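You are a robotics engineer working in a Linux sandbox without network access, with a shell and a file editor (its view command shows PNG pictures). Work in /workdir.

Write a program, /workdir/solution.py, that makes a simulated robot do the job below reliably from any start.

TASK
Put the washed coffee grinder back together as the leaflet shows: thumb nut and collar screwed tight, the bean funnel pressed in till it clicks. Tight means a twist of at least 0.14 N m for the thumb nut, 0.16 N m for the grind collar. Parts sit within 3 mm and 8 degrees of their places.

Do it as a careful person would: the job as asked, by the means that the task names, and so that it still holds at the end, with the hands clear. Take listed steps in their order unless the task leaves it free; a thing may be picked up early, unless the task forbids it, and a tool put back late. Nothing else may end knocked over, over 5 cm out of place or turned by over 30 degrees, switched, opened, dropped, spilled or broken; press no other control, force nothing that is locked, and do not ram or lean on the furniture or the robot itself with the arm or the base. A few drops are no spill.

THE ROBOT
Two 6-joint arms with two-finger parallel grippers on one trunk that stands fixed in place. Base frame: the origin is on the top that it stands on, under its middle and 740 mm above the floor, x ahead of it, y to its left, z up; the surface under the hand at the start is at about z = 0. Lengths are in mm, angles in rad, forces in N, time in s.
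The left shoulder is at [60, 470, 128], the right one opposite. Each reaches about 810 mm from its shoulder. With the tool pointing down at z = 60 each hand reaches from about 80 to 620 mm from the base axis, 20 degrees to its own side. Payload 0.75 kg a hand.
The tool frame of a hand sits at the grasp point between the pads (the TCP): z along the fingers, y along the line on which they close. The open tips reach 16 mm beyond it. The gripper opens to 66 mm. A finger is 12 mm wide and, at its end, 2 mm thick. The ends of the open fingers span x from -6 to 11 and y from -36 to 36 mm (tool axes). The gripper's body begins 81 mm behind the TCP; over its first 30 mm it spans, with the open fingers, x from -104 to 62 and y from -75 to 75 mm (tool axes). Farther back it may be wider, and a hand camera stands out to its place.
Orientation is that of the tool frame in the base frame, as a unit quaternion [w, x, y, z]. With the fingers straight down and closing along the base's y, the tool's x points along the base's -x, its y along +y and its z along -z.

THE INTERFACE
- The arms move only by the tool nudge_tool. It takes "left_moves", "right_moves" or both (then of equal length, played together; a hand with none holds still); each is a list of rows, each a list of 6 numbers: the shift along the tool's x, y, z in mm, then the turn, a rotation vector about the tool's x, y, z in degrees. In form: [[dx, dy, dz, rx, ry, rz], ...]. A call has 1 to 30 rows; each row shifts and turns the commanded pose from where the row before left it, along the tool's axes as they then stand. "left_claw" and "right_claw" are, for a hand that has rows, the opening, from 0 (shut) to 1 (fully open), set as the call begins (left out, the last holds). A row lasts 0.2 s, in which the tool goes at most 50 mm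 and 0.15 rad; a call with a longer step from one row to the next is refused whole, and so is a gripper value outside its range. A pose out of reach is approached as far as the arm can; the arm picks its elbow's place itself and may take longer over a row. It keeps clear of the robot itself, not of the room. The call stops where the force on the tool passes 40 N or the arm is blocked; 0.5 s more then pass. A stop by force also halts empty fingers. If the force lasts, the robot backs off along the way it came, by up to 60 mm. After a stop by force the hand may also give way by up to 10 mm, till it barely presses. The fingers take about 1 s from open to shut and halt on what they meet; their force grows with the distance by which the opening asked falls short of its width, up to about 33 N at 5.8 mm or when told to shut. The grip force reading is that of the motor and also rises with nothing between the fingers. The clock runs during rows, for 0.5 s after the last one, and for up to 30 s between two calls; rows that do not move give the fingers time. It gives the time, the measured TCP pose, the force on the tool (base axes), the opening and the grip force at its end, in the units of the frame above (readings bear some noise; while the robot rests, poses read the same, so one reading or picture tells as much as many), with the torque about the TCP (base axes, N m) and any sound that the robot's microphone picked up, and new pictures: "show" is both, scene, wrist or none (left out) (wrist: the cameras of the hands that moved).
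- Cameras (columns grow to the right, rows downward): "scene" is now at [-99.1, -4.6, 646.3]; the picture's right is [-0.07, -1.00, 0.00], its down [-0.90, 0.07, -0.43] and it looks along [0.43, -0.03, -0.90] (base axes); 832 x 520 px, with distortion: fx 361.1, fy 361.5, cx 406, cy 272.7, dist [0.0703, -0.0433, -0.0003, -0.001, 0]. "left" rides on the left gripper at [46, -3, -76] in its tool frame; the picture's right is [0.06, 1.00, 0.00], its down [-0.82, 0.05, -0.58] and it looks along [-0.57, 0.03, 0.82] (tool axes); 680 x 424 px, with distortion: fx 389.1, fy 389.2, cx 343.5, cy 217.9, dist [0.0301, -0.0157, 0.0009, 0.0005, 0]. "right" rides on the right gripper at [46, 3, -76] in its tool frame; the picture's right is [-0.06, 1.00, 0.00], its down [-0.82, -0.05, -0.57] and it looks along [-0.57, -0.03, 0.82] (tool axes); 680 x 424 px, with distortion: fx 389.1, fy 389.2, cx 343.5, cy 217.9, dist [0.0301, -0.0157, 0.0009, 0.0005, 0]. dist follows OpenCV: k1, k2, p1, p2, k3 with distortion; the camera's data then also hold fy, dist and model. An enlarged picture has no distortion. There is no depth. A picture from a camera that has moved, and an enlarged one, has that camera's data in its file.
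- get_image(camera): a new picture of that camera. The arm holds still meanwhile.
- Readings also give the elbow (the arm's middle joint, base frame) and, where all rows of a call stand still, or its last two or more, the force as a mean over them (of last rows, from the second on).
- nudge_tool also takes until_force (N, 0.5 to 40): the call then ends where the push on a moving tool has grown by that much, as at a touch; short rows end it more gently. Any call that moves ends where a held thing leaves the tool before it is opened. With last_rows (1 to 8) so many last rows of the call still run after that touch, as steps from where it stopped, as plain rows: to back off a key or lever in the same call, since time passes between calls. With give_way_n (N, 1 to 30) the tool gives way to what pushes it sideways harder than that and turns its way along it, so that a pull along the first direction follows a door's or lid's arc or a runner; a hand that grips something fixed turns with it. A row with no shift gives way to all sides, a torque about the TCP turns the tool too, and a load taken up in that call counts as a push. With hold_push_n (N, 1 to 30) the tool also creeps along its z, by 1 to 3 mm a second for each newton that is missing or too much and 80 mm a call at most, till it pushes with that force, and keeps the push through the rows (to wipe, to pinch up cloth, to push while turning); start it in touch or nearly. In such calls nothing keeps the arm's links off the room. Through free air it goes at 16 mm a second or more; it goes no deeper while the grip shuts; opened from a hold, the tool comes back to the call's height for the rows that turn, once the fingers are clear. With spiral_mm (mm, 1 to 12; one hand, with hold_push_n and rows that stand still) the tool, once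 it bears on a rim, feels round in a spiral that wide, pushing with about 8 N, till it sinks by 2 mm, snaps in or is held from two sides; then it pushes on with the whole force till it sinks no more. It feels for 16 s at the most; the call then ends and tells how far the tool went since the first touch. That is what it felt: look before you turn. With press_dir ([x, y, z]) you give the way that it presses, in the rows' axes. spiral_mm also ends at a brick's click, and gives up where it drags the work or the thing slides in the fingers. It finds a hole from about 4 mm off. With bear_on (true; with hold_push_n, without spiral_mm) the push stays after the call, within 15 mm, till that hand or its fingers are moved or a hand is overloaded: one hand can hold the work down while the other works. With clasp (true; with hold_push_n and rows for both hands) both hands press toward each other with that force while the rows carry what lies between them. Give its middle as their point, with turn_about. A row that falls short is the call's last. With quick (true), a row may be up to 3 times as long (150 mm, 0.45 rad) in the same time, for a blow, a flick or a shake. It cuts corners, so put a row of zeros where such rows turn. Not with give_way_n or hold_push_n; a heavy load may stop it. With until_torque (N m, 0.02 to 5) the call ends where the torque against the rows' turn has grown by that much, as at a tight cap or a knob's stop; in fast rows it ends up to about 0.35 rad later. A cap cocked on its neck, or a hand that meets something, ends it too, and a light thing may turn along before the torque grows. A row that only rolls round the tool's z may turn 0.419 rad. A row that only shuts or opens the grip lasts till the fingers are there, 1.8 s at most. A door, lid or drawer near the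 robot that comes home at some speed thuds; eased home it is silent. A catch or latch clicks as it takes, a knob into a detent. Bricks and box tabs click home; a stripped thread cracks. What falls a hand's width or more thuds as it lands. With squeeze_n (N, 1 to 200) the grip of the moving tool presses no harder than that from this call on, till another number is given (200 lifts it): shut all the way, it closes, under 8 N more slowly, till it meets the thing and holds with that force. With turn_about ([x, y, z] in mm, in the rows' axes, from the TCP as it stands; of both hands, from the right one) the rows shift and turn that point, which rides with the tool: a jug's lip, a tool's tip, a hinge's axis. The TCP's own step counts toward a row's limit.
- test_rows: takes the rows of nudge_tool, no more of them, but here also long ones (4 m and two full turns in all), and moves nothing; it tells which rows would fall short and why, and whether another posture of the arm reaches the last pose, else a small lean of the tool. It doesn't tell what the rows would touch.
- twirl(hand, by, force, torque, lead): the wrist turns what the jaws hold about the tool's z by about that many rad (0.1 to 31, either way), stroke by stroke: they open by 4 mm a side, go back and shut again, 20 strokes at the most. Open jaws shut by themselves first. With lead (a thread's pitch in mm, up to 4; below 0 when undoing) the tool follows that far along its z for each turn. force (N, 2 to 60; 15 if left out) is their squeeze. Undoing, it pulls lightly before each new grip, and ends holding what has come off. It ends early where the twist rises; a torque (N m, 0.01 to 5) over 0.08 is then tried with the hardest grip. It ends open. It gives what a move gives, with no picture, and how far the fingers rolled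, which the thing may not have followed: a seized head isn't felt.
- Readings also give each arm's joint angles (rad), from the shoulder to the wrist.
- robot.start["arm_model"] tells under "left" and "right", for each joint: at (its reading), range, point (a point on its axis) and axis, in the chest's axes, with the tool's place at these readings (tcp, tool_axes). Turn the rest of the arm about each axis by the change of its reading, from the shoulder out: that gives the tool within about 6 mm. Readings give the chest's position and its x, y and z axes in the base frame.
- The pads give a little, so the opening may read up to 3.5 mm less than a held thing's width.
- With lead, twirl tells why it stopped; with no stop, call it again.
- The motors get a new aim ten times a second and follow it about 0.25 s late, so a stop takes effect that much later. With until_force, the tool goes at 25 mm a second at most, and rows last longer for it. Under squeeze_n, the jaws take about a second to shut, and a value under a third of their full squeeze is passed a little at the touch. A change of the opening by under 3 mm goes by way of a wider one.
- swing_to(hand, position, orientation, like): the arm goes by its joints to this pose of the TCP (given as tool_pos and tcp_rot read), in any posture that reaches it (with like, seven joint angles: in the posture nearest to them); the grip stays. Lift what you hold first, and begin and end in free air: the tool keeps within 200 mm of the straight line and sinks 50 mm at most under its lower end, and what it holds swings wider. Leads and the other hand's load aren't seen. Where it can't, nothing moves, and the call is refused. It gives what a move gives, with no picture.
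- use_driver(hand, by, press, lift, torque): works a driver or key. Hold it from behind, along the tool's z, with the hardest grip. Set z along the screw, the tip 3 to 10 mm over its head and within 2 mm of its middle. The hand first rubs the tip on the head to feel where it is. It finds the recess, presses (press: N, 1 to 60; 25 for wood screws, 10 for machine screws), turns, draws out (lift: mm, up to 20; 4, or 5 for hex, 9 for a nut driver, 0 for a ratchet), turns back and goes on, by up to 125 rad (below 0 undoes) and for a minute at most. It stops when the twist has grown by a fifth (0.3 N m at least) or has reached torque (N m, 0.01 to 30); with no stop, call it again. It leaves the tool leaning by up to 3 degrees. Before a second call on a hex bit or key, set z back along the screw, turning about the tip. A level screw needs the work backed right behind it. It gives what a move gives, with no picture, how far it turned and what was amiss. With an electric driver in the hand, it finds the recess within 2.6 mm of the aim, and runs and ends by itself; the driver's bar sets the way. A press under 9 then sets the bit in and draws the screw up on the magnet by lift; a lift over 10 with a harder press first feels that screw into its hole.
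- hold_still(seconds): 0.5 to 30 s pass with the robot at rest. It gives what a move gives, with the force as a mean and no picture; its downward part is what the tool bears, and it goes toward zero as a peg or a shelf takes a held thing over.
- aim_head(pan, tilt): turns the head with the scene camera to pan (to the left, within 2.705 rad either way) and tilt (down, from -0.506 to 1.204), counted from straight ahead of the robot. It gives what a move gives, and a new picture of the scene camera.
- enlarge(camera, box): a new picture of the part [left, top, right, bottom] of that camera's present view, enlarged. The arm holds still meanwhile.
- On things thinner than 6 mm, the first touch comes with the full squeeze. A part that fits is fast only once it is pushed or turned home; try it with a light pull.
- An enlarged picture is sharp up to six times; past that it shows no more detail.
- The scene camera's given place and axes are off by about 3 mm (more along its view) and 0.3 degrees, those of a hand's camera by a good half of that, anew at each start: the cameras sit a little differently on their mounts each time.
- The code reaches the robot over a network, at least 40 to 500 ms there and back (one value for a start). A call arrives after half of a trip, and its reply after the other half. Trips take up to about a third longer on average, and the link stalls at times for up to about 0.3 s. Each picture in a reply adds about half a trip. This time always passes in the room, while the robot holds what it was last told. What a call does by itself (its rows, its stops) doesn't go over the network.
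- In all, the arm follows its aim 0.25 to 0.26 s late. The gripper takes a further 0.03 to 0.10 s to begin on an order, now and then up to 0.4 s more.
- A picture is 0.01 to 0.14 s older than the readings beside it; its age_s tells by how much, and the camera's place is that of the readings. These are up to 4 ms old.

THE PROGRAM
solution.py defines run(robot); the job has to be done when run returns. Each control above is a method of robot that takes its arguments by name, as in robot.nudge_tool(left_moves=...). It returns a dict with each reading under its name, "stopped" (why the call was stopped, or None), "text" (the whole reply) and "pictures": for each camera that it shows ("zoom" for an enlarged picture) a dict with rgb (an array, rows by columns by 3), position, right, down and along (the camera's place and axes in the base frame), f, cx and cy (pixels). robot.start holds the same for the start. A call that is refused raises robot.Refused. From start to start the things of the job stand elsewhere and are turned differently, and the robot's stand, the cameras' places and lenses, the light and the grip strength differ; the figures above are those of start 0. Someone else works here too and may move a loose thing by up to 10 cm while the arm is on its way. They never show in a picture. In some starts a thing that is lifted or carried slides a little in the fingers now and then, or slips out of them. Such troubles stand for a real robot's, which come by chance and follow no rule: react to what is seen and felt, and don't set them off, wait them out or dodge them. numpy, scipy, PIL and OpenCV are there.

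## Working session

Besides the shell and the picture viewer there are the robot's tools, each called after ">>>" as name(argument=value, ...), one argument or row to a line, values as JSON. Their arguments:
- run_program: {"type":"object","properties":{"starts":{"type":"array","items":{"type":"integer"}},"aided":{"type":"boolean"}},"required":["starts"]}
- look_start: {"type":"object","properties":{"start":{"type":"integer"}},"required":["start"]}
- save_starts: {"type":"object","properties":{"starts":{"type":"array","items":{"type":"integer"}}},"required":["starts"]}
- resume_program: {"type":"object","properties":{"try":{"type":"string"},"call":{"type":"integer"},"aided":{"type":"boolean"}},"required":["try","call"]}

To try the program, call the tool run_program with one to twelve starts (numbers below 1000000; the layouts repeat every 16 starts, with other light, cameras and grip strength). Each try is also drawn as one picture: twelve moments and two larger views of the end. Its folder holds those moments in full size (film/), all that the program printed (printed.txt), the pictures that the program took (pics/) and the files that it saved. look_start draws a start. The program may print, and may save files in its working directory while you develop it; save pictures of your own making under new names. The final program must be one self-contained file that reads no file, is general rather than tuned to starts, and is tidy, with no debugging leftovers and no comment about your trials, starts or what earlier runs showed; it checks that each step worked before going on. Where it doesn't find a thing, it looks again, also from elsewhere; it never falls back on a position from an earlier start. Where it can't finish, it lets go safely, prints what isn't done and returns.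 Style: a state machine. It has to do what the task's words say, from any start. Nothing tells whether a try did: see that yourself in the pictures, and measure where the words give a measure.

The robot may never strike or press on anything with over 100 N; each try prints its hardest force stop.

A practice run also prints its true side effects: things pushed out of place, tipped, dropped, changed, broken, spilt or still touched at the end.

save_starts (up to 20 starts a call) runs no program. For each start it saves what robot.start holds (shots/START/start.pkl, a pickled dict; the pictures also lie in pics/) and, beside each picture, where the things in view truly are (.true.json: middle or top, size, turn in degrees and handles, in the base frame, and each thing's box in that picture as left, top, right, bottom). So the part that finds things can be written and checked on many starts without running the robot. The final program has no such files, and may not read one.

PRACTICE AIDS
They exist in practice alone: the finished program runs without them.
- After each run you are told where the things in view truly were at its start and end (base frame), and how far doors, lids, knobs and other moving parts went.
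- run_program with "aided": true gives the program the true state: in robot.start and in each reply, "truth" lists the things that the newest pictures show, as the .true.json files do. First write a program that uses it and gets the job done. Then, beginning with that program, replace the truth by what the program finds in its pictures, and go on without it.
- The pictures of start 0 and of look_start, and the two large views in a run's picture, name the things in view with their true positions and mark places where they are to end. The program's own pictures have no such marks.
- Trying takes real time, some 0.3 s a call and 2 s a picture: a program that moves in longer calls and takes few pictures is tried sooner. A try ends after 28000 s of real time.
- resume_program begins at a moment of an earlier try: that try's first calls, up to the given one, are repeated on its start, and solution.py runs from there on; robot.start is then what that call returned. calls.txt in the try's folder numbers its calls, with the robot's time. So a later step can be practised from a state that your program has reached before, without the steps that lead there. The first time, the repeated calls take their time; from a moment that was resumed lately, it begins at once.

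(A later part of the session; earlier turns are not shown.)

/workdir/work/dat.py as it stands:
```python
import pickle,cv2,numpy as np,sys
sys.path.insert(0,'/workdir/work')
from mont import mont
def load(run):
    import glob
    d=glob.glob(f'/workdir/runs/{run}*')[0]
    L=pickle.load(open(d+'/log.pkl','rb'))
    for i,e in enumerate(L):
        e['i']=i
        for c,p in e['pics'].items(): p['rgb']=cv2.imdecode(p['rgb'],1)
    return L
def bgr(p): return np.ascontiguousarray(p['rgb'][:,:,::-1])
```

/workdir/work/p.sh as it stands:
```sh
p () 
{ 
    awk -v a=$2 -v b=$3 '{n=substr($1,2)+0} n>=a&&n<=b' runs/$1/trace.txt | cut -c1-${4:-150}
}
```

View /workdir/runs/019_start60/film.png

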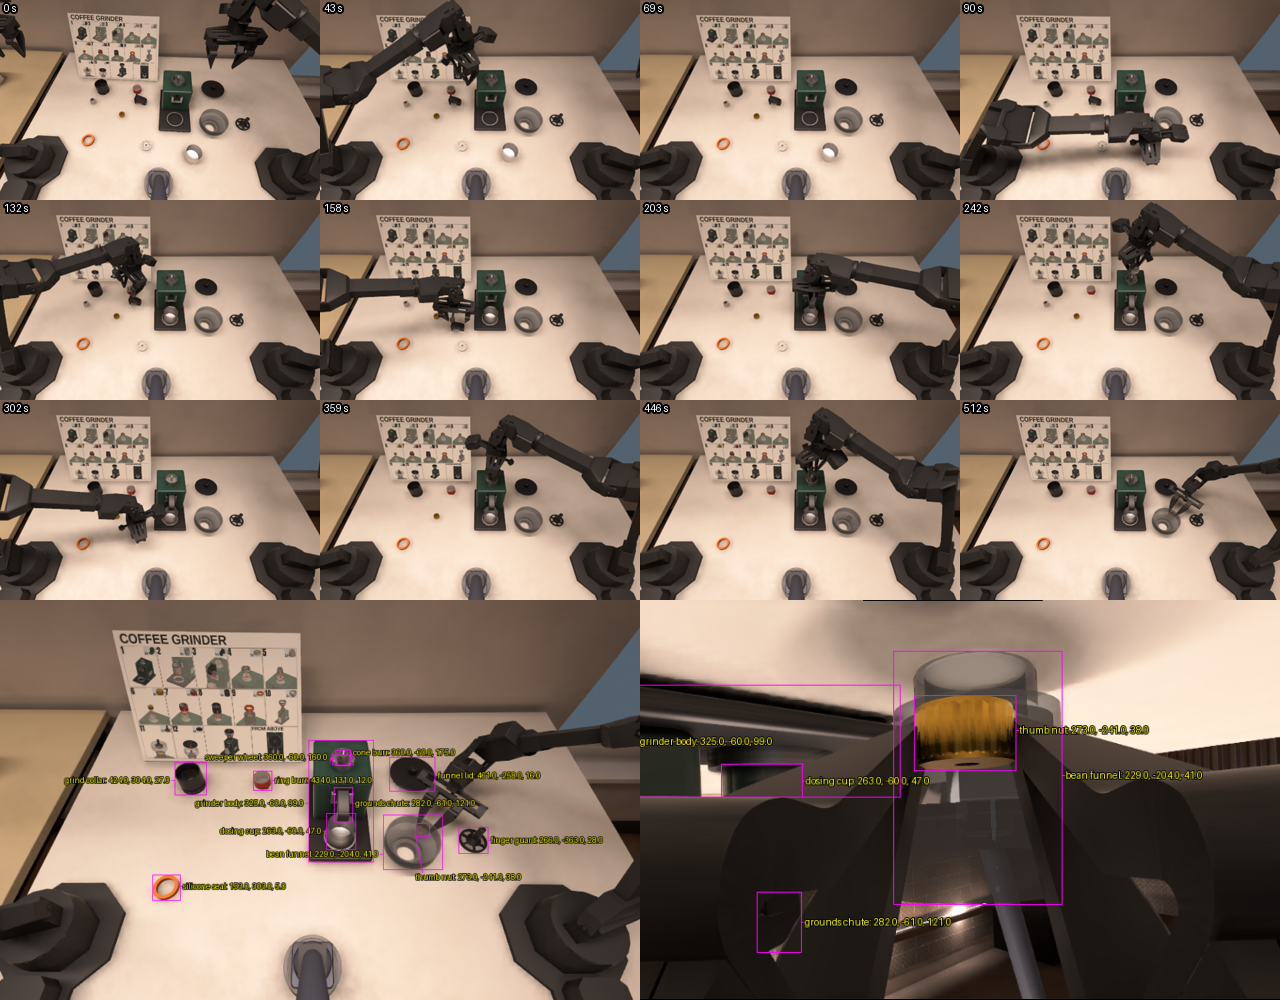

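```bash
cd /workdir && cat > work/t36.py <<'EOF'
import sys,pickle,numpy as np
np.set_printoptions(precision=2,suppress=True,linewidth=200)
run,a,b=sys.argv[1],int(sys.argv[2]),int(sys.argv[3])
log=pickle.load(open(f'/workdir/runs/{run}/log.pkl','rb'))
n=-1
for name,k,e in log:
    if name in('fit','drive'): continue
    n+=1
    if a<=n<=b:
        side='left' if 'left_moves' in k else 'right'
        rows=np.array(k.get(side+'_moves',[[0]*6]))
        print(n,name,side,len(rows),rows.sum(0),{x:y for x,y in k.items() if 'moves' not in x})
        if isinstance(e,dict) and 'time' in e:
            print('     t',e['time'],'pos',e[side+'_tool_pos'],'F',e[side+'_ft_force'],'M',e[side+'_moment'],'gap',e[side+'_finger_gap'],e[side+'_gripper_force'],'q',e[side+'_joint angles'],e.get('heard',''),e.get('stopped') or '')
            for t in e.get('truth',[]):
                if t['name'] in sys.argv[4:]: print('        ',t['name'],t['centre'],t['foot_top_z'],t['yaw'],t['tilt'])
EOF
python work/t36.py 019_start60 183 205 "thumb nut"; ls runs/019_start60/film | head -30
```

```text
183 nudge_tool left 4 [ 4.04 -0.29  6.63  0.   -0.03 -0.22] {}
     t 407.5 pos [364.0, -55.2, 209.0] F [8.1, -14.5, 4.3] M [0.21, 0.19, -0.02] gap 22.3 33.3 q [1.054, 0.534, 0.0, 0.955, -0.026, 1.107, -0.01]  
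         thumb nut [360.0, -60.0, 202.0] [195.0, 209.0] -174.0 0
184 nudge_tool left 3 [ 2.01 -0.16  3.3   0.01 -0.    0.02] {}
     t 408.8 pos [363.5, -54.6, 206.6] F [8.6, -14.7, 5.5] M [0.36, 0.27, 0.0] gap 22.3 33.3 q [1.054, 0.529, 0.0, 0.972, -0.026, 1.093, -0.01]  
         thumb nut [360.0, -60.0, 199.0] [192.0, 206.0] -174.0 0
185 nudge_tool left 4 [-3.42  0.07 -4.73 -0.03 -0.41  0.31] {}
     t 410.4 pos [363.6, -54.7, 207.4] F [3.6, -6.8, -2.5] M [-0.22, -0.08, -0.01] gap 22.3 32.9 q [1.054, 0.529, 0.0, 0.974, -0.026, 1.093, -0.01]  
         thumb nut [360.0, -60.0, 200.0] [193.0, 207.0] -174.0 0
186 nudge_tool left 1 [0. 0. 0. 0. 0. 0.] {'squeeze_n': 200, 'left_claw': 0.5303030303030303}
     t 412.4 pos [363.4, -55.1, 206.5] F [4.6, -7.8, 3.0] M [0.18, 0.22, -0.01] gap 35.4 0.1 q [1.054, 0.527, 0.0, 0.977, -0.024, 1.086, -0.01]  
         thumb nut [360.0, -60.0, 199.0] [192.0, 206.0] -174.0 0
187 nudge_tool left 8 [-7.24 -0.46 -7.36  0.25  1.27 -0.19] {}
     t 414.7 pos [363.6, -54.7, 234.8] F [-6.9, 13.0, -5.8] M [-0.24, -0.18, -0.03] gap 35.4 0.1 q [1.054, 0.541, 0.0, 0.862, -0.026, 1.187, -0.009]  
         thumb nut [360.0, -60.0, 199.0] [192.0, 206.0] -174.0 0
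188 nudge_tool left 20 [ 398.64  508.45 -159.12  -18.56   36.61  -68.04] {}
     t 419.5 pos [253.4, 522.6, 301.1] F [5.3, 0.9, 4.3] M [0.12, -0.24, 0.01] gap 35.4 0.0 q [-0.246, -0.468, 0.0, 1.777, -0.021, 1.869, -0.061]  
         thumb nut [360.0, -60.0, 199.0] [192.0, 206.0] -174.0 0
189 nudge_tool right 1 [0. 0. 0. 0. 0. 0.] {'squeeze_n': 200, 'right_claw': 0.6515151515151515}
     t 420.6 pos [258.7, -522.5, 300.9] F [0.8, -0.5, -1.1] M [0.07, -0.09, 0.07] gap 42.6 0.1 q [-0.223, -0.468, 0.0, 1.777, -0.038, 1.843, 0.035]  
         thumb nut [360.0, -60.0, 199.0] [192.0, 206.0] -174.0 0
190 nudge_tool right 30 [-380.18 -206.28   53.87    1.84   -0.57 -232.73] {}
     t 427.5 pos [360.1, -60.6, 228.6] F [-8.3, -12.4, -5.8] M [-0.09, -0.03, -0.04] gap 42.6 0.1 q [0.955, 0.625, 0.0, 0.635, -0.042, 1.892, -2.847]  
         thumb nut [360.0, -60.0, 199.0] [192.0, 206.0] -174.0 0
191 nudge_tool right 1 [0. 0. 0. 0. 0. 0.] {}
     t 428.4 pos [360.3, -60.2, 228.8] F [-8.4, -12.8, -6.2] M [-0.04, -0.06, -0.05] gap 42.6 0.0 q [0.955, 0.627, 0.0, 0.632, -0.042, 1.892, -2.847]  
         thumb nut [360.0, -60.0, 199.0] [192.0, 206.0] -174.0 0
192 nudge_tool right 1 [0. 0. 0. 0. 0. 0.] {'show': 'wrist'}
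     t 429.4 pos [360.3, -60.1, 228.8] F [-8.0, -10.7, -4.6] M [-0.06, -0.08, -0.05] gap 42.6 0.0 q [0.955, 0.627, 0.0, 0.632, -0.042, 1.892, -2.847]  
         thumb nut [360.0, -60.0, 199.0] [192.0, 206.0] -174.0 0
193 nudge_tool right 3 [3.18 1.13 2.48 0.39 0.29 0.14] {}
     t 431.3 pos [362.5, -58.1, 226.3] F [-9.5, -13.2, -7.6] M [0.21, -0.22, -0.04] gap 42.6 0.1 q [0.953, 0.639, 0.0, 0.618, -0.042, 1.89, -2.85]  
         thumb nut [360.0, -60.0, 199.0] [192.0, 206.0] -174.0 0
194 nudge_tool right 3 [ -4.3    1.91 -10.49   0.33   0.74   0.04] {}
     t 432.8 pos [362.3, -59.3, 224.7] F [7.8, 11.0, 3.0] M [-0.1, -0.03, -0.03] gap 42.6 0.1 q [0.948, 0.637, 0.0, 0.628, -0.03, 1.888, -2.852]  
         thumb nut [360.0, -60.0, 199.0] [192.0, 206.0] -174.0 0
195 nudge_tool right 4 [-0.1  -1.54 17.92 -0.34  0.18 -0.05] {}
     t 434.3 pos [362.8, -59.8, 206.6] F [11.0, 15.8, 6.3] M [-0.15, 0.22, 0.02] gap 42.6 0.1 q [0.949, 0.597, 0.0, 0.759, -0.038, 1.792, -2.848]  
         thumb nut [360.0, -60.0, 199.0] [192.0, 206.0] -174.0 0
196 nudge_tool right 1 [0. 0. 0. 0. 0. 0.] {'squeeze_n': 30, 'right_claw': 0.0}
     t 435.4 pos [361.2, -60.7, 212.3] F [-1.6, -1.6, -2.5] M [0.03, 0.02, 0.02] gap 22.3 33.2 q [0.951, 0.592, 0.0, 0.749, -0.037, 1.803, -2.848]  
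         thumb nut [360.0, -61.0, 205.0] [198.0, 212.0] -159.0 0
197 nudge_tool right 4 [-1.57  0.21 -2.99  0.09  0.21  0.03] {}
     t 436.9 pos [361.0, -60.3, 209.1] F [11.4, 15.3, 5.5] M [-0.17, 0.21, 0.01] gap 22.3 33.1 q [0.951, 0.588, 0.0, 0.766, -0.037, 1.789, -2.848]  
         thumb nut [360.0, -60.0, 202.0] [195.0, 209.0] -159.0 0
198 nudge_tool right 16 [  0.     0.     0.     0.     0.   314.84] {'until_torque': 0.14}
     t 440.9 pos [360.4, -60.3, 212.5] F [8.4, 12.0, 5.5] M [-0.2, 0.19, 0.02] gap 22.3 33.0 q [0.953, 0.586, 0.0, 0.759, -0.038, 1.794, 2.642]  
         thumb nut [358.0, -60.0, 205.0] [198.0, 212.0] -114.0 0
199 nudge_tool right 1 [0. 0. 0. 0. 0. 0.] {'squeeze_n': 200, 'right_claw': 0.5606060606060606}
     t 442.0 pos [360.1, -60.6, 213.3] F [-2.9, -3.8, -5.1] M [0.21, -0.13, 0.03] gap 37.4 0.0 q [0.953, 0.586, 0.0, 0.757, -0.038, 1.798, 2.648]  
         thumb nut [347.0, -56.0, 197.0] [181.0, 214.0] -92.0 94
200 nudge_tool right 16 [   0.      0.      0.      0.      0.   -315.13] {}
     t 445.9 pos [359.8, -60.5, 212.5] F [-2.0, -1.6, -4.9] M [0.17, -0.17, -0.03] gap 37.4 0.1 q [0.953, 0.585, 0.0, 0.763, -0.037, 1.796, -2.848] thud 
         thumb nut [274.0, -241.0, 7.0] [0.0, 14.0] -19.0 0
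201 nudge_tool right 4 [ 5.59 -0.32 13.92 -0.34 -1.05  0.09] {}
     t 447.5 pos [362.6, -58.3, 207.6] F [-8.3, -11.8, -4.9] M [0.08, 0.08, 0.02] gap 37.4 0.0 q [0.951, 0.6, 0.0, 0.75, -0.037, 1.794, -2.85]  
         thumb nut [274.0, -241.0, 7.0] [0.0, 14.0] -19.0 0
202 nudge_tool right 3 [-1.93  0.57  3.95 -0.25 -0.78 -0.01] {}
     t 448.8 pos [361.9, -59.4, 203.4] F [-8.9, -11.8, -6.1] M [0.25, -0.11, 0.0] gap 37.4 0.1 q [0.951, 0.607, 0.0, 0.754, -0.037, 1.799, -2.852]  
         thumb nut [274.0, -241.0, 7.0] [0.0, 14.0] -19.0 0
203 nudge_tool right 4 [ -2.15   1.31 -14.99   0.51   1.68   0.34] {}
     t 450.4 pos [362.9, -59.8, 205.8] F [6.8, 8.1, 0.4] M [-0.15, -0.01, -0.02] gap 37.4 0.1 q [0.948, 0.602, 0.0, 0.752, -0.037, 1.798, -2.848]  
         thumb nut [274.0, -241.0, 7.0] [0.0, 14.0] -19.0 0
204 nudge_tool right 1 [0. 0. 0. 0. 0. 0.] {'squeeze_n': 30, 'right_claw': 0.0}
     t 451.7 pos [362.4, -59.0, 206.9] F [9.3, 12.5, 0.4] M [-0.22, 0.19, 0.02] gap 5.2 32.9 q [0.951, 0.6, 0.0, 0.754, -0.037, 1.792, -2.848]  
         thumb nut [274.0, -241.0, 7.0] [0.0, 14.0] -19.0 0
205 nudge_tool right 1 [0. 0. 0. 0. 0. 0.] {'squeeze_n': 200, 'right_claw': 0.5}
     t 453.0 pos [362.3, -59.3, 207.2] F [11.5, 15.8, 5.8] M [-0.16, 0.19, -0.03] gap 33.1 0.1 q [0.951, 0.597, 0.0, 0.759, -0.037, 1.789, -2.848]  
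         thumb nut [274.0, -241.0, 7.0] [0.0, 14.0] -19.0 0
00_0s.png
01_43s.png
02_69s.png
03_90s.png
04_132s.png
05_158s.png
06_203s.png
07_242s.png
08_302s.png
09_359s.png
10_446s.png
11_512s.png
```

```bash
cd /workdir && source work/p.sh; grep -n TROUBLE runs/019_start{63,64,65,68,69,71}/trace.txt | cut -c1-160; n=$(grep "fingers were stopped" runs/019_start63/trace.txt | head -1 | sed 's/^#\([0-9]*\).*/\1/'); p 019_start63 $((n-6)) $((n+3)) 250; python work/t36.py 019_start63 $((n-2)) $((n+2)) "thumb nut" "grinder body"
```

```text
runs/019_start63/trace.txt:364:#257 525s TROUBLE tighten the fingers were stopped
runs/019_start63/trace.txt:623:#440 850s TROUBLE check the silicone seal does not sit right
runs/019_start65/trace.txt:210:#140 294s TROUBLE take a part slipped out of the fingers
runs/019_start68/trace.txt:768:#574 950s TROUBLE carry the finger guard cannot be put in as it is held
runs/019_start68/trace.txt:802:#604 1000s TROUBLE carry the finger guard cannot be put in as it is held
runs/019_start69/trace.txt:549:#374 673s TROUBLE take the bean funnel does not lie right in the hand
runs/019_start71/trace.txt:152:#102 246s TROUBLE hover the sweeper wheel is not where it was seen
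#251 517s    roll -0.12 True tilt 0.2 screwed 6.03 twist 0.26 gap 22.4
#252 518s    roll -0.08 True tilt 0.2 screwed 6.03 twist 0.29 gap 22.4
#253 520s    roll -0.05 True tilt 0.2 screwed 6.04 twist 0.28 gap 22.4
#254 521s    roll -0.00 True tilt 0.1 screwed 6.05 twist 0.30 gap 22.4
#255 522s    roll 0.04 True tilt 0.1 screwed 6.05 twist 0.29 gap 22.4
#256 524s    roll 0.06 True tilt 0.2 screwed 6.06 twist 0.46 gap 22.7
#257 525s    !! {'right hand out of reach, approached as far as the arm can': 'row 1 (row 1: the arm is stretched; short by 0.0 mm and 0.052 rad)'}
#257 525s TROUBLE tighten the fingers were stopped
#257 525s    TRUTH thumb nut [-0.1  0. ] [186.0, 200.0] yaw 40.0 tilt 0 | body [275.0, -10.0, 99.0] -90.0 0
#257 525s -- recover
#258 526s    gap 37.5 -> 37.5 0.0
#259 529s -- choose
#259 529s -- survey
255 nudge_tool right 3 [0.   0.   0.   0.   0.   2.29] {}
     t 522.2 pos [311.9, -15.4, 207.7] F [3.6, 4.1, -1.3] M [-0.04, 0.15, 0.29] gap 22.4 30.2 q [1.058, 0.677, 0.0, 0.613, 0.023, 1.866, 0.037]  
         thumb nut [310.0, -10.0, 193.0] [186.0, 200.0] 40.0 0
         grinder body [275.0, -10.0, 99.0] [0.0, 198.0] -90.0 0
256 nudge_tool right 3 [0.   0.   0.   0.   0.   2.29] {}
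     t 523.5 pos [311.9, -15.4, 207.7] F [9.3, 14.8, 8.2] M [-0.23, 0.15, 0.47] gap 22.7 30.5 q [1.058, 0.675, 0.0, 0.618, 0.023, 1.862, 0.056]  
         thumb nut [310.0, -10.0, 193.0] [186.0, 200.0] 40.0 0
         grinder body [275.0, -10.0, 99.0] [0.0, 198.0] -90.0 0
257 nudge_tool right 1 [0. 0. 0. 0. 0. 0.] {'squeeze_n': 200, 'right_claw': 0.5606060606060606}
     t 525.0 pos [311.6, -15.1, 207.7] F [3.3, 5.9, 4.4] M [-0.26, 0.02, -0.02] gap 37.5 0.1 q [1.058, 0.679, 0.0, 0.611, 0.024, 1.868, 0.056]  
         thumb nut [310.0, -10.0, 193.0] [186.0, 200.0] 40.0 0
         grinder body [275.0, -10.0, 99.0] [0.0, 198.0] -90.0 0
258 nudge_tool right 1 [0. 0. 0. 0. 0. 0.] {'squeeze_n': 200, 'right_claw': 0.5681818181818182}
     t 525.9 pos [311.6, -15.1, 207.7] F [2.6, 5.4, 3.1] M [-0.24, 0.06, 0.0] gap 37.5 0.0 q [1.058, 0.679, 0.0, 0.611, 0.024, 1.868, 0.056]  
         thumb nut [310.0, -10.0, 193.0] [186.0, 200.0] 40.0 0
         grinder body [275.0, -10.0, 99.0] [0.0, 198.0] -90.0 0
259 nudge_tool right 12 [  0.48   1.22 -53.65  -0.38  -7.58  -0.15] {}
     t 529.0 pos [311.0, -16.0, 256.5] F [2.0, 1.4, -4.3] M [-0.01, 0.03, 0.03] gap 37.5 0.0 q [1.058, 0.634, 0.0, 0.524, 0.024, 1.894, 0.056]  
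         thumb nut [310.0, -10.0, 193.0] [186.0, 200.0] 40.0 0
         grinder body [275.0, -10.0, 99.0] [0.0, 198.0] -90.0 0
```

```bash
cd /workdir && source work/p.sh; p 019_start63 425 500 190 | grep -v "fit \(bean\|finger\|funnel\)"
```

```text
#426 823s    fit silicone seal  0.88 n141 s0 [-0.2 -0.5 -0.1 -0.2 -0.1 -0.1]
#426 823s    fit silicone seal wide 0.88 n141 s0 [-0.1 -0.5 -0.1 -0.2 -0.2 -0.1]
#426 823s -- carry
#427 823s    fit grinder body  0.87 n439 s0 [ 0. -0. -0. -0. -0. -0.]
#427 823s    fit grinder body wide 0.87 n439 s0 [ 0. -0. -0. -0. -0. -0.]
#429 833s -- align
#430 834s    fit silicone seal  0.80 n141 s0 [ 0.  -0.1 -0.   0.3  0.1 -0. ]
#430 834s    fit silicone seal wide 0.82 n144 s0 [-0.3  0.4  0.2  1.1  0.5  0. ]
#430 834s    fit grinder body  1.00 n39 s1 [ 0.6  2.3 -1.5  0.3  0.   0.1]
#430 834s    fit grind collar  0.69 n138 s2 [-0.4  1.1  0.6 -0.2  0.   0.3]
#430 834s    sighted [ -3.3  -1.3 238.4] doubt 0.45
#430 834s    TRUTH silicone seal [-3.1 -1. ] [238.0, 247.0] yaw -74.0 tilt 0 | body [275.0, -10.0, 99.0] -90.0 0
#433 839s    fit silicone seal  0.79 n141 s0 [-0.  -0.  -0.   0.1  0.1 -0. ]
#433 839s    fit silicone seal wide 0.86 n143 s0 [-0.3  0.5  0.3  1.1  0.2  0. ]
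#433 839s    fit grinder body  0.90 n48 s0 [ 0.1 -0.3  0.2 -0.  -0.  -0. ]
#433 839s    fit grind collar  0.61 n153 s0 [-0.1  0.1  0.1 -0.   0.   0. ]
#433 839s    sighted [  0.    0.5 222.6] doubt 0.46
#433 839s    TRUTH silicone seal [0.9 0. ] [222.0, 231.0] yaw -73.0 tilt 0 | body [275.0, -10.0, 99.0] -90.0 0
#434 840s    aligned [ -0.   -0.5 219.4]
#434 840s -- insert
#435 843s    push 2 [  0.6  -1.3 214.5] F [5.9, -10.9, 3.1] M [-0.07, -0.1, 0.0] gap 7.3
#436 845s    push 2 [  0.8  -1.4 214. ] F [7.6, -14.3, 6.6] M [0.16, 0.12, -0.04] gap 7.3
#436 845s -- let_go
#437 846s    push 2 [  1.1  -1.8 215.3] F [0.7, -0.4, -3.8] M [0.03, 0.07, -0.02] gap 7.3
#438 848s    gap 15.2 -> 15.4 0.0
#439 849s -- check
#440 850s    fit grinder body  0.91 n54 s0 [ 0.4  0.  -0.3  0.  -0.  -0. ]
#440 850s    fit silicone seal  0.24 n142 s0 [ 0.  -0.1  0.1 -0.   0.1 -0. ]
#440 850s    fit silicone seal wide 0.40 n153 s5 [ 0.4 -0.6 10.7 -5.6 -5.1 -0. ]
#440 850s TROUBLE check the silicone seal does not sit right
#440 850s    TRUTH silicone seal [ 0.9 -1. ] [192.0, 226.0] yaw -74.0 tilt 22 | body [275.0, -10.0, 99.0] -90.0 0
#440 850s -- recover
#441 852s    gap 15.4 -> 15.4 0.2
#442 854s -- choose
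#442 854s -- survey
#450 860s    fit grinder body  0.87 n382 s0 [-0.  0. -0. -0.  0. -0.]
#450 860s    fit grinder body wide 0.87 n381 s0 [-0.1  0.  -0.  -0.   0.  -0. ]
#450 860s    fit silicone seal  0.45 n69 s0 [ 0.   0.   0.  -0.1 -0.1  0. ]
#450 860s    missing [] True
#450 860s -- calibrate
#450 860s -- seek
#450 860s -- choose
#450 860s -- inspect
#452 872s    fit grinder body  0.61 n215 s2 [-1.6 -0.3  3.7  0.2 -0.1  0.4]
#452 872s    fit silicone seal  0.24 n82 s0 [-0.   0.1  0.4  0.   0.  -0. ]
#452 872s    fit silicone seal wide 0.43 n107 s4 [ 0.7  0.4 10.   3.7 -5.   0. ]
#452 872s    seated silicone seal [0.7 0.4 9.9] tilt 6.2
#452 872s    TRUTH silicone seal [ 0.9 -1. ] [192.0, 226.0] yaw -74.0 tilt 22 | body [275.0, -10.0, 99.0] -90.0 0
#452 872s -- recover
#453 875s    gap 66.1 -> 66.1 0.0
#454 877s -- choose
#454 877s -- survey
#462 882s    fit grinder body  0.87 n382 s0 [-0.  0. -0. -0.  0. -0.]
#462 882s    fit grinder body wide 0.87 n381 s0 [-0.1  0.  -0.  -0.   0.  -0. ]
#462 882s    fit silicone seal  0.31 n70 s0 [-0.  0. -0.  0. -0. -0.]
#462 882s    missing [] True
#462 882s -- calibrate
#462 882s -- seek
#462 882s -- choose
#462 882s -- inspect
#464 894s    fit grinder body  0.56 n92 s0 [ 1.  -1.  -1.3 -0.2  0.  -0.2]
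#464 894s    fit silicone seal  0.28 n76 s0 [ 0.2 -0.1 -0.4  0.   0.  -0. ]
#464 894s    fit silicone seal wide 0.45 n94 s3 [ 1.3  0.9  9.3  3.3 -2.4 -0. ]
#464 894s    seated silicone seal [1.2 0.9 9.2] tilt 4.0
#464 894s    TRUTH silicone seal [ 0.9 -1. ] [192.0, 226.0] yaw -74.0 tilt 22 | body [275.0, -10.0, 99.0] -90.0 0
#464 894s -- recover
#465 897s    gap 66.1 -> 66.1 0.1
#466 900s -- choose
#466 900s -- survey
#474 905s    fit grinder body  0.87 n382 s0 [-0.  0. -0. -0.  0. -0.]
#474 905s    fit grinder body wide 0.87 n381 s0 [-0.1  0.  -0.  -0.   0.  -0. ]
#474 905s    fit silicone seal  0.41 n75 s0 [-0.1  0.5 -0.7  0.2 -0.6  0. ]
#474 905s    missing [] True
#474 905s -- calibrate
#474 905s -- seek
#474 905s -- choose
#474 905s -- inspect
#476 917s    fit grinder body  0.88 n96 s1 [ 0.4  2.2 -2.   0.  -0.1  0.3]
#476 917s    fit silicone seal  0.34 n55 s0 [ 0.1 -0.1  0.   0.   0.   0. ]
#476 917s    fit silicone seal wide 0.44 n56 s0 [ 0.8 -0.6 -0.1  2.4  0.9 -0. ]
#476 917s    seated silicone seal [ 0.7 -0.6 -0.1] tilt 2.5
#476 917s    TRUTH silicone seal [ 0.9 -1. ] [192.0, 226.0] yaw -74.0 tilt 22 | body [275.0, -10.0, 99.0] -90.0 0
#476 917s -- tick_off
#476 917s -- choose
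#476 917s ===== bean funnel right at [ 443.2 -200.4   -0. ] tilt 0 lean 16 skew [0. 0. 0.] rest None
#476 917s -- approach
#477 920s    gap 20.6 -> 20.2 0.0
#479 923s -- hover
#481 927s -- take
#485 933s    gap 0 -> 1.4 30.0
#487 936s -- carry
#488 936s    fit grinder body  0.87 n483 s0 [-0. -0. -0.  0. -0. -0.]
#488 936s    fit grinder body wide 0.87 n483 s0 [-0. -0. -0.  0. -0. -0.]
#489 942s -- align
#490 943s    fit grinder body  0.82 n54 s1 [ 2.2  0.8  0.4  0.1 -0.2 -0.3]
#490 943s    fit silicone seal  0.23 n39 s0 [-0.5 -0.4  0.4 -0.   0.1  0. ]
#490 943s    fit grind collar  0.56 n68 s0 [ 0.1 -0.2 -0.2 -0.   0.   0.1]
#491 943s    fit grinder body  0.85 n263 s0 [ 0.  0. -0. -0.  0. -0.]
#491 943s    fit silicone seal  0.36 n61 s0 [ 0.4  0.3 -0.2 -0.3  0.5  0. ]
#491 943s    fit grind collar  0.56 n167 s0 [-0.1  0.1 -0.1  0.  -0.1  0. ]
#491 943s    sighted [ -1.7   0.5 234.1] doubt 0.38
#491 943s    TRUTH bean funnel [-1.1  1. ] [233.0, 314.0] yaw 139.0 tilt 0 | body [275.0, -10.0, 99.0] -90.0 0
#493 948s    fit grinder body  0.74 n57 s0 [ 0.   0.2  0.   0.   0.  -0.1]
#493 948s    sighted [ -0.9  -0.7 224.3] doubt 0.49
#493 948s    TRUTH bean funnel [-0.1  0. ] [224.0, 304.0] yaw 139.0 tilt 0 | body [275.0, -10.0, 99.0] -90.0 0
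#494 949s    aligned [ -0.2   0.3 219.8]
#494 949s -- insert
#495 951s    push 2 [ -0.4  -0.3 212.3] F [7.9, 15.5, 8.2] M [-0.23, 0.14, 0.03] gap 1.4
#496 952s    push 2 [ -0.8   0.  206.5] F [6.9, 14.3, 7.0] M [-0.23, 0.2, -0.01] gap 1.4
#497 954s    !! {'heard': 'snap'}
#497 954s    push 2 [ -0.1  -0.1 205.3] F [1.7, 3.4, 9.7] M [-0.14, 0.43, 0.06] gap 1.4
#497 954s -- let_go
#498 956s    push 2 [  0.3   0.5 205.8] F [7.9, 13.8, 10.8] M [-0.35, 0.43, -0.04] gap 1.4
#499 958s    gap 12.6 -> 12.6 0.0
#500 960s -- check
```

```bash
cd /workdir && source work/p.sh; grep -n '!!' runs/019_start64/trace.txt | cut -c1-330; n=$(grep -e "-- recover" runs/019_start64/trace.txt | head -1 | sed 's/^#\([0-9]*\).*/\1/'); p 019_start64 $((n-6)) $((n+3)) 200; python work/t36.py 019_start64 $((n-2)) $((n+2)) | cut -c1-330; echo; p 019_start68 548 640 170 | grep -v "fit \(grind\|sil\|bean\|funnel\)"
```

```text
166:#107 212s    !! {'right hand out of reach, approached as far as the arm can': "row 14 (row 14: the arm can't take that pose from this posture; short by 4.0 mm and 0.0 rad)"}
678:#493 900s    !! {'heard': 'snap'}
#101 201s    push 2 [ -0.2  -0.  178.1] F [9.0, 13.6, 4.9] M [-0.24, 0.11, -0.01] gap 40.5
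#102 202s    push 2 [ -0.2  -0.1 176. ] F [-4.8, -5.6, 0.6] M [0.0, -0.05, -0.01] gap 40.5
#102 202s -- let_go
#103 204s    push 2 [ -0.3  -0.4 176.2] F [8.0, 13.6, 3.4] M [-0.19, 0.21, 0.02] gap 40.5
#104 205s    gap 52.1 -> 52.5 0.0
#105 207s -- check
#106 208s    fit grinder body  0.86 n314 s0 [ 0.  -0.1 -0.2 -0.  -0.  -0. ]
#106 208s    fit sweeper wheel  0.79 n171 s3 [ 0.1 -0.2  0.4  0.1 -0.2  3.5]
#106 208s    fit sweeper wheel wide 0.81 n168 s1 [-0.2 -0.5  0.9  0.   0.2  3.7]
#106 208s    seated sweeper wheel [ 0.1 -0.1  0.4] tilt 0.2
#106 208s    TRUTH sweeper wheel [-0.1  0. ] [155.0, 164.0] yaw -87.0 tilt 0 | body [325.0, -10.0, 99.0] -90.0 0
#106 208s -- tick_off
#106 208s -- choose
#107 212s    !! {'right hand out of reach, approached as far as the arm can': "row 14 (row 14: the arm can't take that pose from this posture; short by 4.0 mm and 0.0 rad)"}
#107 212s -- recover
#107 212s -- choose
#107 212s -- survey
105 nudge_tool right 5 [ -5.79   0.07 -10.45  -0.12   1.05  -0.12] {}
     t 206.8 pos [361.3, -14.5, 218.6] F [-9.2, -12.1, -6.2] M [0.26, -0.12, 0.02] gap 52.5 0.1 q [0.965, 0.499, 0.0, 0.913, 0.059, 1.456, -0.115]  
106 nudge_tool right 1 [0. 0. 0. 0. 0. 0.] {'show': 'wrist'}
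     t 207.6 pos [361.4, -14.4, 218.7] F [-8.5, -12.6, -6.0] M [0.27, -0.09, 0.01] gap 52.5 0.0 q [0.965, 0.499, 0.0, 0.913, 0.059, 1.456, -0.115]  
107 nudge_tool right 30 [ 308.73 -180.61 -249.54   40.27   19.15   53.55] {}
     t 212.3 pos [199.6, -390.5, 547.3] F [0.1, 0.8, -8.1] M [0.1, -0.23, -0.07] gap 52.5 0.1 q [0.323, -0.616, 0.0, 1.077, 0.162, 1.82, -0.159]  
108 nudge_tool right 11 [  96.48 -154.    235.58   12.55   49.6    40.09] {}
     t 215.2 pos [257.3, -515.3, 304.6] F [0.6, -0.4, 2.2] M [-0.05, -0.28, 0.02] gap 52.5 0.0 q [-0.278, -0.482, 0.0, 1.773, 0.056, 1.848, -0.11]  
109 aim_head right 1 [0 0 0 0 0 0] {'pan': 0, 'tilt': 0.97}
     t 216.2 pos [257.4, -515.3, 304.3] F [0.1, 0.7, 1.7] M [-0.04, -0.27, 0.0] gap 52.5 0.2 q [-0.278, -0.482, 0.0, 1.775, 0.056, 1.848, -0.11]  

#550 910s    gap 0 -> 12.6 24.3
#552 912s    fit finger guard  0.63 n223 s0 [ 0.4 -0.1  0.1 -0.2 -0.2  0. ]
#552 912s    fit finger guard wide 0.64 n224 s0 [ 0.4 -0.2  0.2 -0.1 -0.2 -0. ]
#552 912s -- set_down
#554 916s    fit finger guard  0.65 n223 s0 [-0.   0.  -0.   0.1 -0.  -0. ]
#554 916s    fit finger guard wide 0.66 n223 s0 [ 0.   0.   0.3  0.2 -0.3 -0. ]
#556 919s    push 2 [-183.4 -200.1   -0. ] F [-1.4, 0.2, 7.3] M [-0.39, 0.07, 0.01] gap 12.6
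#557 920s    gap 32.0 -> 31.7 0.0
#559 923s    fit finger guard  0.70 n225 s0 [-0.2  0.9 -0.2  0.1  0.1 -0. ]
#559 923s -- choose
#560 928s ===== finger guard left at [ 229.6 -159.9   -0. ] tilt 0 lean 32 skew [0. 0. 0.] rest None
#560 928s -- approach
#561 929s    gap 32.0 -> 31.9 0.0
#563 937s    fit finger guard  0.69 n211 s0 [ 2.1  0.6 -1.8  0.2 -0.2  0.1]
#563 937s    fit finger guard wide 0.70 n211 s0 [ 2.2  0.6 -1.7  0.2 -0.   0. ]
#563 937s -- hover
#565 939s    fit finger guard  0.73 n116 s0 [ 0.5 -0.  -0.3  0.1  0.   0. ]
#565 939s    fit finger guard wide 0.73 n116 s0 [ 0.5 -0.  -0.3  0.1  0.1  0.1]
#565 939s -- take
#571 948s    gap 0 -> 12.6 23.6
#573 950s    fit finger guard  0.64 n211 s0 [-0.   0.2  0.4  0.2 -0.  -0. ]
#573 950s    fit finger guard wide 0.65 n213 s0 [ 0.   0.3  0.7  0.8 -0.2 -0. ]
#573 950s -- carry
#574 950s TROUBLE carry the finger guard cannot be put in as it is held
#574 950s    TRUTH finger guard [-183.1 -198. ] [27.0, 83.0] yaw -53.0 tilt 1 | body [375.0, 40.0, 99.0] -90.0 0
#574 950s -- recover
#574 950s -- put_back
#574 950s -- set_down
#576 953s    fit finger guard  0.63 n211 s0 [-0.  0.  0.  0.  0. -0.]
#576 953s    fit finger guard wide 0.64 n214 s0 [ 0.   0.1  0.1  0.2 -0.   0. ]
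#579 958s    push 2 [-222.3 -161.1    0.5] F [0.8, -0.3, 6.6] M [0.36, 0.15, -0.04] gap 12.6
#580 959s    gap 32.0 -> 31.5 0.1
#582 962s    fit finger guard  0.76 n52 s0 [-0.8 -0.2 -0.4  0.   0.  -0. ]
#582 962s -- choose
#582 962s -- survey
#590 970s    fit finger guard  0.81 n162 s1 [-1.   1.2  0.  -0.   0.  -0. ]
#590 970s    missing [] True
#590 970s -- calibrate
#590 970s -- seek
#590 970s -- choose
#590 970s ===== finger guard left at [ 189.8 -120.9   -0. ] tilt 0 lean 32 skew [0. 0. 0.] rest None
#590 970s -- approach
#592 986s    fit finger guard  0.70 n209 s0 [ 0.3  0.1  0.1 -0.   0.   0.1]
#592 986s    fit finger guard wide 0.70 n209 s0 [ 0.3  0.2  0.1 -0.   0.   0. ]
#592 986s -- hover
#594 989s    fit finger guard  0.77 n111 s0 [-0.   0.1 -0.6  0.   0.1  0.1]
#594 989s    fit finger guard wide 0.77 n111 s0 [-0.   0.1 -0.7  0.   0.1  0.1]
#594 989s -- take
#601 998s    gap 0 -> 12.6 24.0
#603 1000s    fit finger guard  0.67 n209 s0 [ 0.2 -0.7  0.7 -0.4  0.  -0. ]
#603 1000s    fit finger guard wide 0.68 n213 s0 [ 0.2 -0.6  0.8  0.2  0.2 -0. ]
#603 1000s -- carry
#604 1000s TROUBLE carry the finger guard cannot be put in as it is held
#604 1000s    TRUTH finger guard [-223.1 -161. ] [26.0, 81.0] yaw -56.0 tilt 0 | body [375.0, 40.0, 99.0] -90.0 0
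#604 1000s -- recover
#604 1000s -- put_back
#604 1000s -- set_down
#606 1007s    fit finger guard  0.66 n209 s0 [ 0.  -0.   0.1  0.1  0.  -0. ]
#606 1007s    fit finger guard wide 0.66 n209 s0 [ 0.1 -0.1  0.1  0.7  0.2 -0. ]
#609 1011s    push 2 [-222.1 -161.4    1.1] F [0.6, -2.3, 6.8] M [0.36, 0.1, 0.04] gap 12.6
#610 1012s    gap 32.0 -> 31.7 0.0
#612 1016s    fit finger guard  0.79 n70 s0 [-0.4 -1.2  0.1 -0.  -0.1 -0.1]
#612 1016s -- choose
#612 1016s -- survey
#620 1023s    fit finger guard  0.85 n159 s1 [-1.4 -0.1  0.  -0.  -0.  -0. ]
#620 1023s    missing [] True
#620 1023s -- calibrate
#620 1023s -- seek
#620 1023s -- choose
#620 1023s ===== finger guard left at [ 190.4 -120.9   -0. ] tilt 0 lean 32 skew [0. 0. 0.] rest None
#620 1023s -- approach
#622 1040s    fit finger guard  0.66 n202 s0 [ 0.6  0.2  0.2 -0.  -0.   0.1]
#622 1040s    fit finger guard wide 0.66 n202 s0 [ 0.6  0.2  0.2 -0.  -0.   0. ]
#622 1040s -- hover
#624 1043s    fit finger guard  0.78 n102 s0 [-0.2 -0.2  0.2 -0.  -0.1 -0.1]
#624 1043s    fit finger guard wide 0.78 n102 s0 [-0.4 -0.6 -0.2 -0.  -0.2 -0.1]
#624 1043s -- take
#627 1047s    gap 0 -> 12.6 23.6
#629 1049s    fit finger guard  0.66 n201 s0 [ 0.3  0.1  0.4  0.2 -0.2  0. ]
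#629 1049s    fit finger guard wide 0.67 n203 s0 [ 0.2 -0.   0.5  0.9 -0.5  0. ]
#629 1049s -- carry
#632 1059s -- align
#633 1060s    fit finger guard  0.67 n200 s0 [-0.   0.1  0.   0.1  0.  -0. ]
#633 1060s    fit finger guard wide 0.67 n202 s0 [-0.  -0.   0.2  0.6 -0.3 -0. ]
#634 1060s    fit finger guard  0.76 n228 s0 [ 0.   0.2  0.1 -0.1  0.  -0. ]
#634 1060s    sighted [  1.7   0.6 298.4] doubt 0.53
#634 1060s    TRUTH finger guard [1.9 1. ] [298.0, 353.0] yaw -8.0 tilt 0 | body [375.0, 40.0, 99.0] -90.0 0
#636 1065s    fit finger guard  0.65 n201 s0 [-0.   0.1 -0.   0.   0.   0. ]
#636 1065s    fit finger guard wide 0.65 n202 s0 [-0.1 -0.1  0.1  0.8 -0.3 -0. ]
#636 1065s    sighted [ -0.8  -0.4 242.5] doubt 0.47
#636 1065s    TRUTH finger guard [-1.1  0. ] [242.0, 297.0] yaw -8.0 tilt 0 | body [375.0, 40.0, 99.0] -90.0 0
#639 1069s    aligned [ -0.4  -0.3 241.2]
#639 1069s -- insert
#640 1070s    push 2 [  0.6  -0.6 234.3] F [11.3, -13.1, 7.4] M [0.14, 0.2, 0.02] gap 12.6
```

```bash
cd /workdir && source work/p.sh; grep -l Planner work/*.py; ls shots | tr '\n' ' '; echo; p 019_start69 366 400 170 | grep -v "fit \(grind\|sil\|finger g\|funnel\)"; echo; p 019_start71 96 116 170 | grep -v "fit \(grind c\|sil\|finger g\|funnel\|bean\)"; cat work/vis.py | head -60
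```

```text
work/plan2.py
work/plan3.py
work/t4.py
0 1 10 11 12 13 14 15 2 3 4 5 6 7 8 9 
#372 670s    gap 0 -> 2.6 27.9
#374 673s    fit bean funnel  0.20 n452 s3 [-1.5  0.1 -0.4  0.5  0.  -0. ]
#374 673s    fit bean funnel wide 0.22 n444 s1 [-0.5  0.8 -1.5  0.7  1.1 -0.1]
#374 673s TROUBLE take the bean funnel does not lie right in the hand
#374 673s    TRUTH bean funnel [  48.9 -154. ] [23.0, 116.0] yaw -89.0 tilt 5 | body [275.0, 40.0, 99.0] -90.0 0
#374 673s -- recover
#374 673s -- put_back
#374 673s -- set_down
#376 676s    fit bean funnel  0.40 n475 s19 [ 3.1  2.9  4.6  1.2 -3.7  1.9]
#376 676s    fit bean funnel wide 0.41 n481 s7 [ 4.2  2.4  4.   2.7 -3.6  0.3]
#382 687s    push 2 [ -84.5 -202.4    0.7] F [1.2, -3.5, 4.3] M [0.29, 0.01, 0.01] gap 2.6
#383 688s    gap 20.6 -> 20.6 0.0
#385 691s    fit bean funnel  0.63 n214 s0 [ 0.8 -0.4 -0.4 -0.1  0.1  0.1]
#385 691s -- choose
#385 691s -- survey
#393 698s    fit bean funnel  0.61 n418 s1 [-0.7 -1.   0.  -0.  -0.  -0. ]
#393 698s    missing [] True
#393 698s -- calibrate
#393 698s -- seek
#393 698s -- choose
#393 698s ===== bean funnel left at [ 230.2 -161.6   -0. ] tilt 0 lean 24 skew [0. 0. 0.] rest None
#393 698s -- approach
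#395 713s    fit bean funnel  0.57 n317 s0 [-0.7 -0.9  0.1 -0.   0.1 -0.1]
#395 713s    fit bean funnel wide 0.57 n317 s0 [-0.7 -0.9  0.1  0.   0.1  0. ]
#395 713s -- hover
#397 717s    fit bean funnel  0.70 n356 s0 [ 0.8  0.5 -0.5  0.1  0.   0.1]
#397 717s    fit bean funnel wide 0.70 n357 s0 [ 0.8  0.5 -0.5  0.1  0.   0. ]
#397 717s -- take

#96 228s    fit grinder body  0.77 n414 s0 [-0.1 -0.2 -0.   0.   0.   0. ]
#96 228s    fit grounds chute  0.81 n98 s1 [ 0.2 -0.3 -0.5  0.5  0.5  0.1]
#96 228s    fit grounds chute wide 0.85 n99 s0 [ 0.4 -0.6 -0.6 -0.3  1.   0.7]
#96 228s    seated grounds chute [-0.2 -0.2 -0.5] tilt 0.7
#96 228s    TRUTH grounds chute [ 0. -1.] [98.0, 144.0] yaw -90.0 tilt 3 | body [375.0, -60.0, 99.0] -90.0 0
#96 228s -- tick_off
#96 228s -- choose
#97 236s ===== sweeper wheel left at [495.1 301.   -0. ] tilt 0 lean 0 skew [0. 0. 0.] rest [190. -40.]
#97 236s -- approach
#98 237s    gap 60.1 -> 59.9 0.0
#100 241s    fit sweeper wheel  0.52 n180 s2 [-2.9  4.7 -2.1  0.5  0.4 -0.9]
#100 241s    fit sweeper wheel wide 0.73 n181 s5 [-5.4  6.4  4.5 -0.1 -0.5 -3.1]
#100 241s    fit sweeper wheel  0.94 n184 s0 [-0.   0.1  0.2 -0.   0.  -0.7]
#100 241s    fit cone burr  0.00 n0 s0 [ 0.  0.  0. -0. -0. -0.]
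#100 241s    fit thumb nut  0.89 n36 s7 [-5.7  5.8 -0.4  0.6  0.2 -0.9]
#100 241s ===== sweeper wheel left at [488.1 307.4   0. ] tilt 0 lean 0 skew [0. 0. 0.] rest [190. -40.]
#100 241s -- hover
#102 246s    fit sweeper wheel  0.12 n300 s0 [ 0.5 -0.   0.1 -0.   0.1 -0. ]
#102 246s    fit sweeper wheel wide 0.13 n300 s0 [ 0.7 -0.4 -0.  -0.   0.  -0. ]
#102 246s TROUBLE hover the sweeper wheel is not where it was seen
#102 246s    TRUTH sweeper wheel [ 44.9 323. ] [0.0, 9.0] yaw 119.0 tilt 0 | body [375.0, -60.0, 99.0] -90.0 0
#102 246s -- recover
#103 248s    gap 59.9 -> 59.9 0.1
#104 251s -- choose
#104 251s -- survey
#112 255s    fit grinder body  0.81 n499 s0 [ 0.  0. -0. -0.  0. -0.]
#112 255s    fit grinder body wide 0.81 n499 s0 [ 0.1  0.1 -0.  -0.   0.  -0. ]
#112 255s    fit cone burr  0.87 n39 s0 [-0.  -0.  -0.  -0.   0.   0.2]
#112 255s    fit thumb nut  0.93 n38 s0 [-0.  0. -0. -0.  0.  0.]
#112 255s    fit ring burr  0.68 n81 s0 [-0.  -0.  -0.  -0.   0.   0.2]
#112 255s    fit sweeper wheel  0.31 n115 s0 [-0.2  0.2 -2.9 -0.1  0.6  0. ]
#112 255s    fit sweeper wheel  0.79 n96 s0 [-0.   0.   0.   0.  -0.   0.6]
#112 255s    missing [] True
#112 255s -- calibrate
#112 255s -- seek
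#112 255s -- choose
#112 255s ===== sweeper wheel left at [455.2 261.8   0. ] tilt 0 lean 0 skew [0. 0. 0.] rest [190.   0.]
#112 255s -- approach
#114 271s    fit sweeper wheel  0.66 n170 s3 [-5.8  4.8 -0.   0.6  0.8 -0.1]
#114 271s    fit sweeper wheel wide 0.67 n170 s1 [-5.8  4.8 -0.   0.2  0.3 -0.2]
#114 271s    fit sweeper wheel  0.94 n170 s0 [-0.   0.   0.1 -0.   0.   1.4]
#114 271s    fit cone burr  0.00 n0 s0 [-0.  0.  0.  0. -0.  0.]
#114 271s    fit thumb nut  0.82 n42 s0 [ 0.3  0.4 -0.2  0.  -0.1 -0.2]
#114 271s ===== sweeper wheel left at [454.4 262.    0. ] tilt 0 lean 0 skew [0. 0. 0.] rest [190. -80.]
#114 271s -- hover
#116 276s    fit sweeper wheel  0.91 n298 s3 [ 0.9  1.6 -0.  -0.3  0.1  0. ]
#116 276s    fit sweeper wheel wide 0.91 n298 s0 [ 0.9  1.7 -0.  -0.2 -0.1  0. ]
#116 276s -- take
import sys,glob
sys.path.insert(0,'/workdir/work')
from dat import *
_src=''.join(open(f).read() for f in sorted(glob.glob('/workdir/src/[a-z]_*.py')))
exec(compile(_src,'src','exec'))
np.set_printoptions(precision=2,suppress=True,linewidth=200)
def overlay(view,items,scale=1,gap=7,txt=None):
    im=np.ascontiguousarray(view.rgb[:,:,::-1])
    im=(255*(im/255.)**0.65).astype(np.uint8)
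    if scale!=1: im=cv2.resize(im,None,fx=scale,fy=scale,interpolation=cv2.INTER_CUBIC)
    for k,(shape,at) in enumerate(items):
        e=visible_edges(view,shape,at,gap=gap,most=3000)
        if not len(e): continue
        px,_=drawn(view,e,at)
        for p in (px+0.5)*scale-0.5: cv2.circle(im,(int(p[0]*16),int(p[1]*16)),16,[(0,0,255),(255,0,0),(255,0,255),(0,255,255)][k%4],-1,cv2.LINE_AA,4)
    if txt: cv2.putText(im,txt,(5,22),0,.7,(0,255,255),2)
    return im
def tw(T):
    v=to_twist(T);return np.r_[v[:3],v[3:]/DEG]
def truth_pose(t): return shift(t['centre'][0],t['centre'][1],t['foot_top_z'][0])@rot_z(t['yaw']*DEG)
import json
def pic(path):
    d=json.load(open(path+'.json'));d['rgb']=cv2.imread(path+'.png')[:,:,::-1].copy();return d
```

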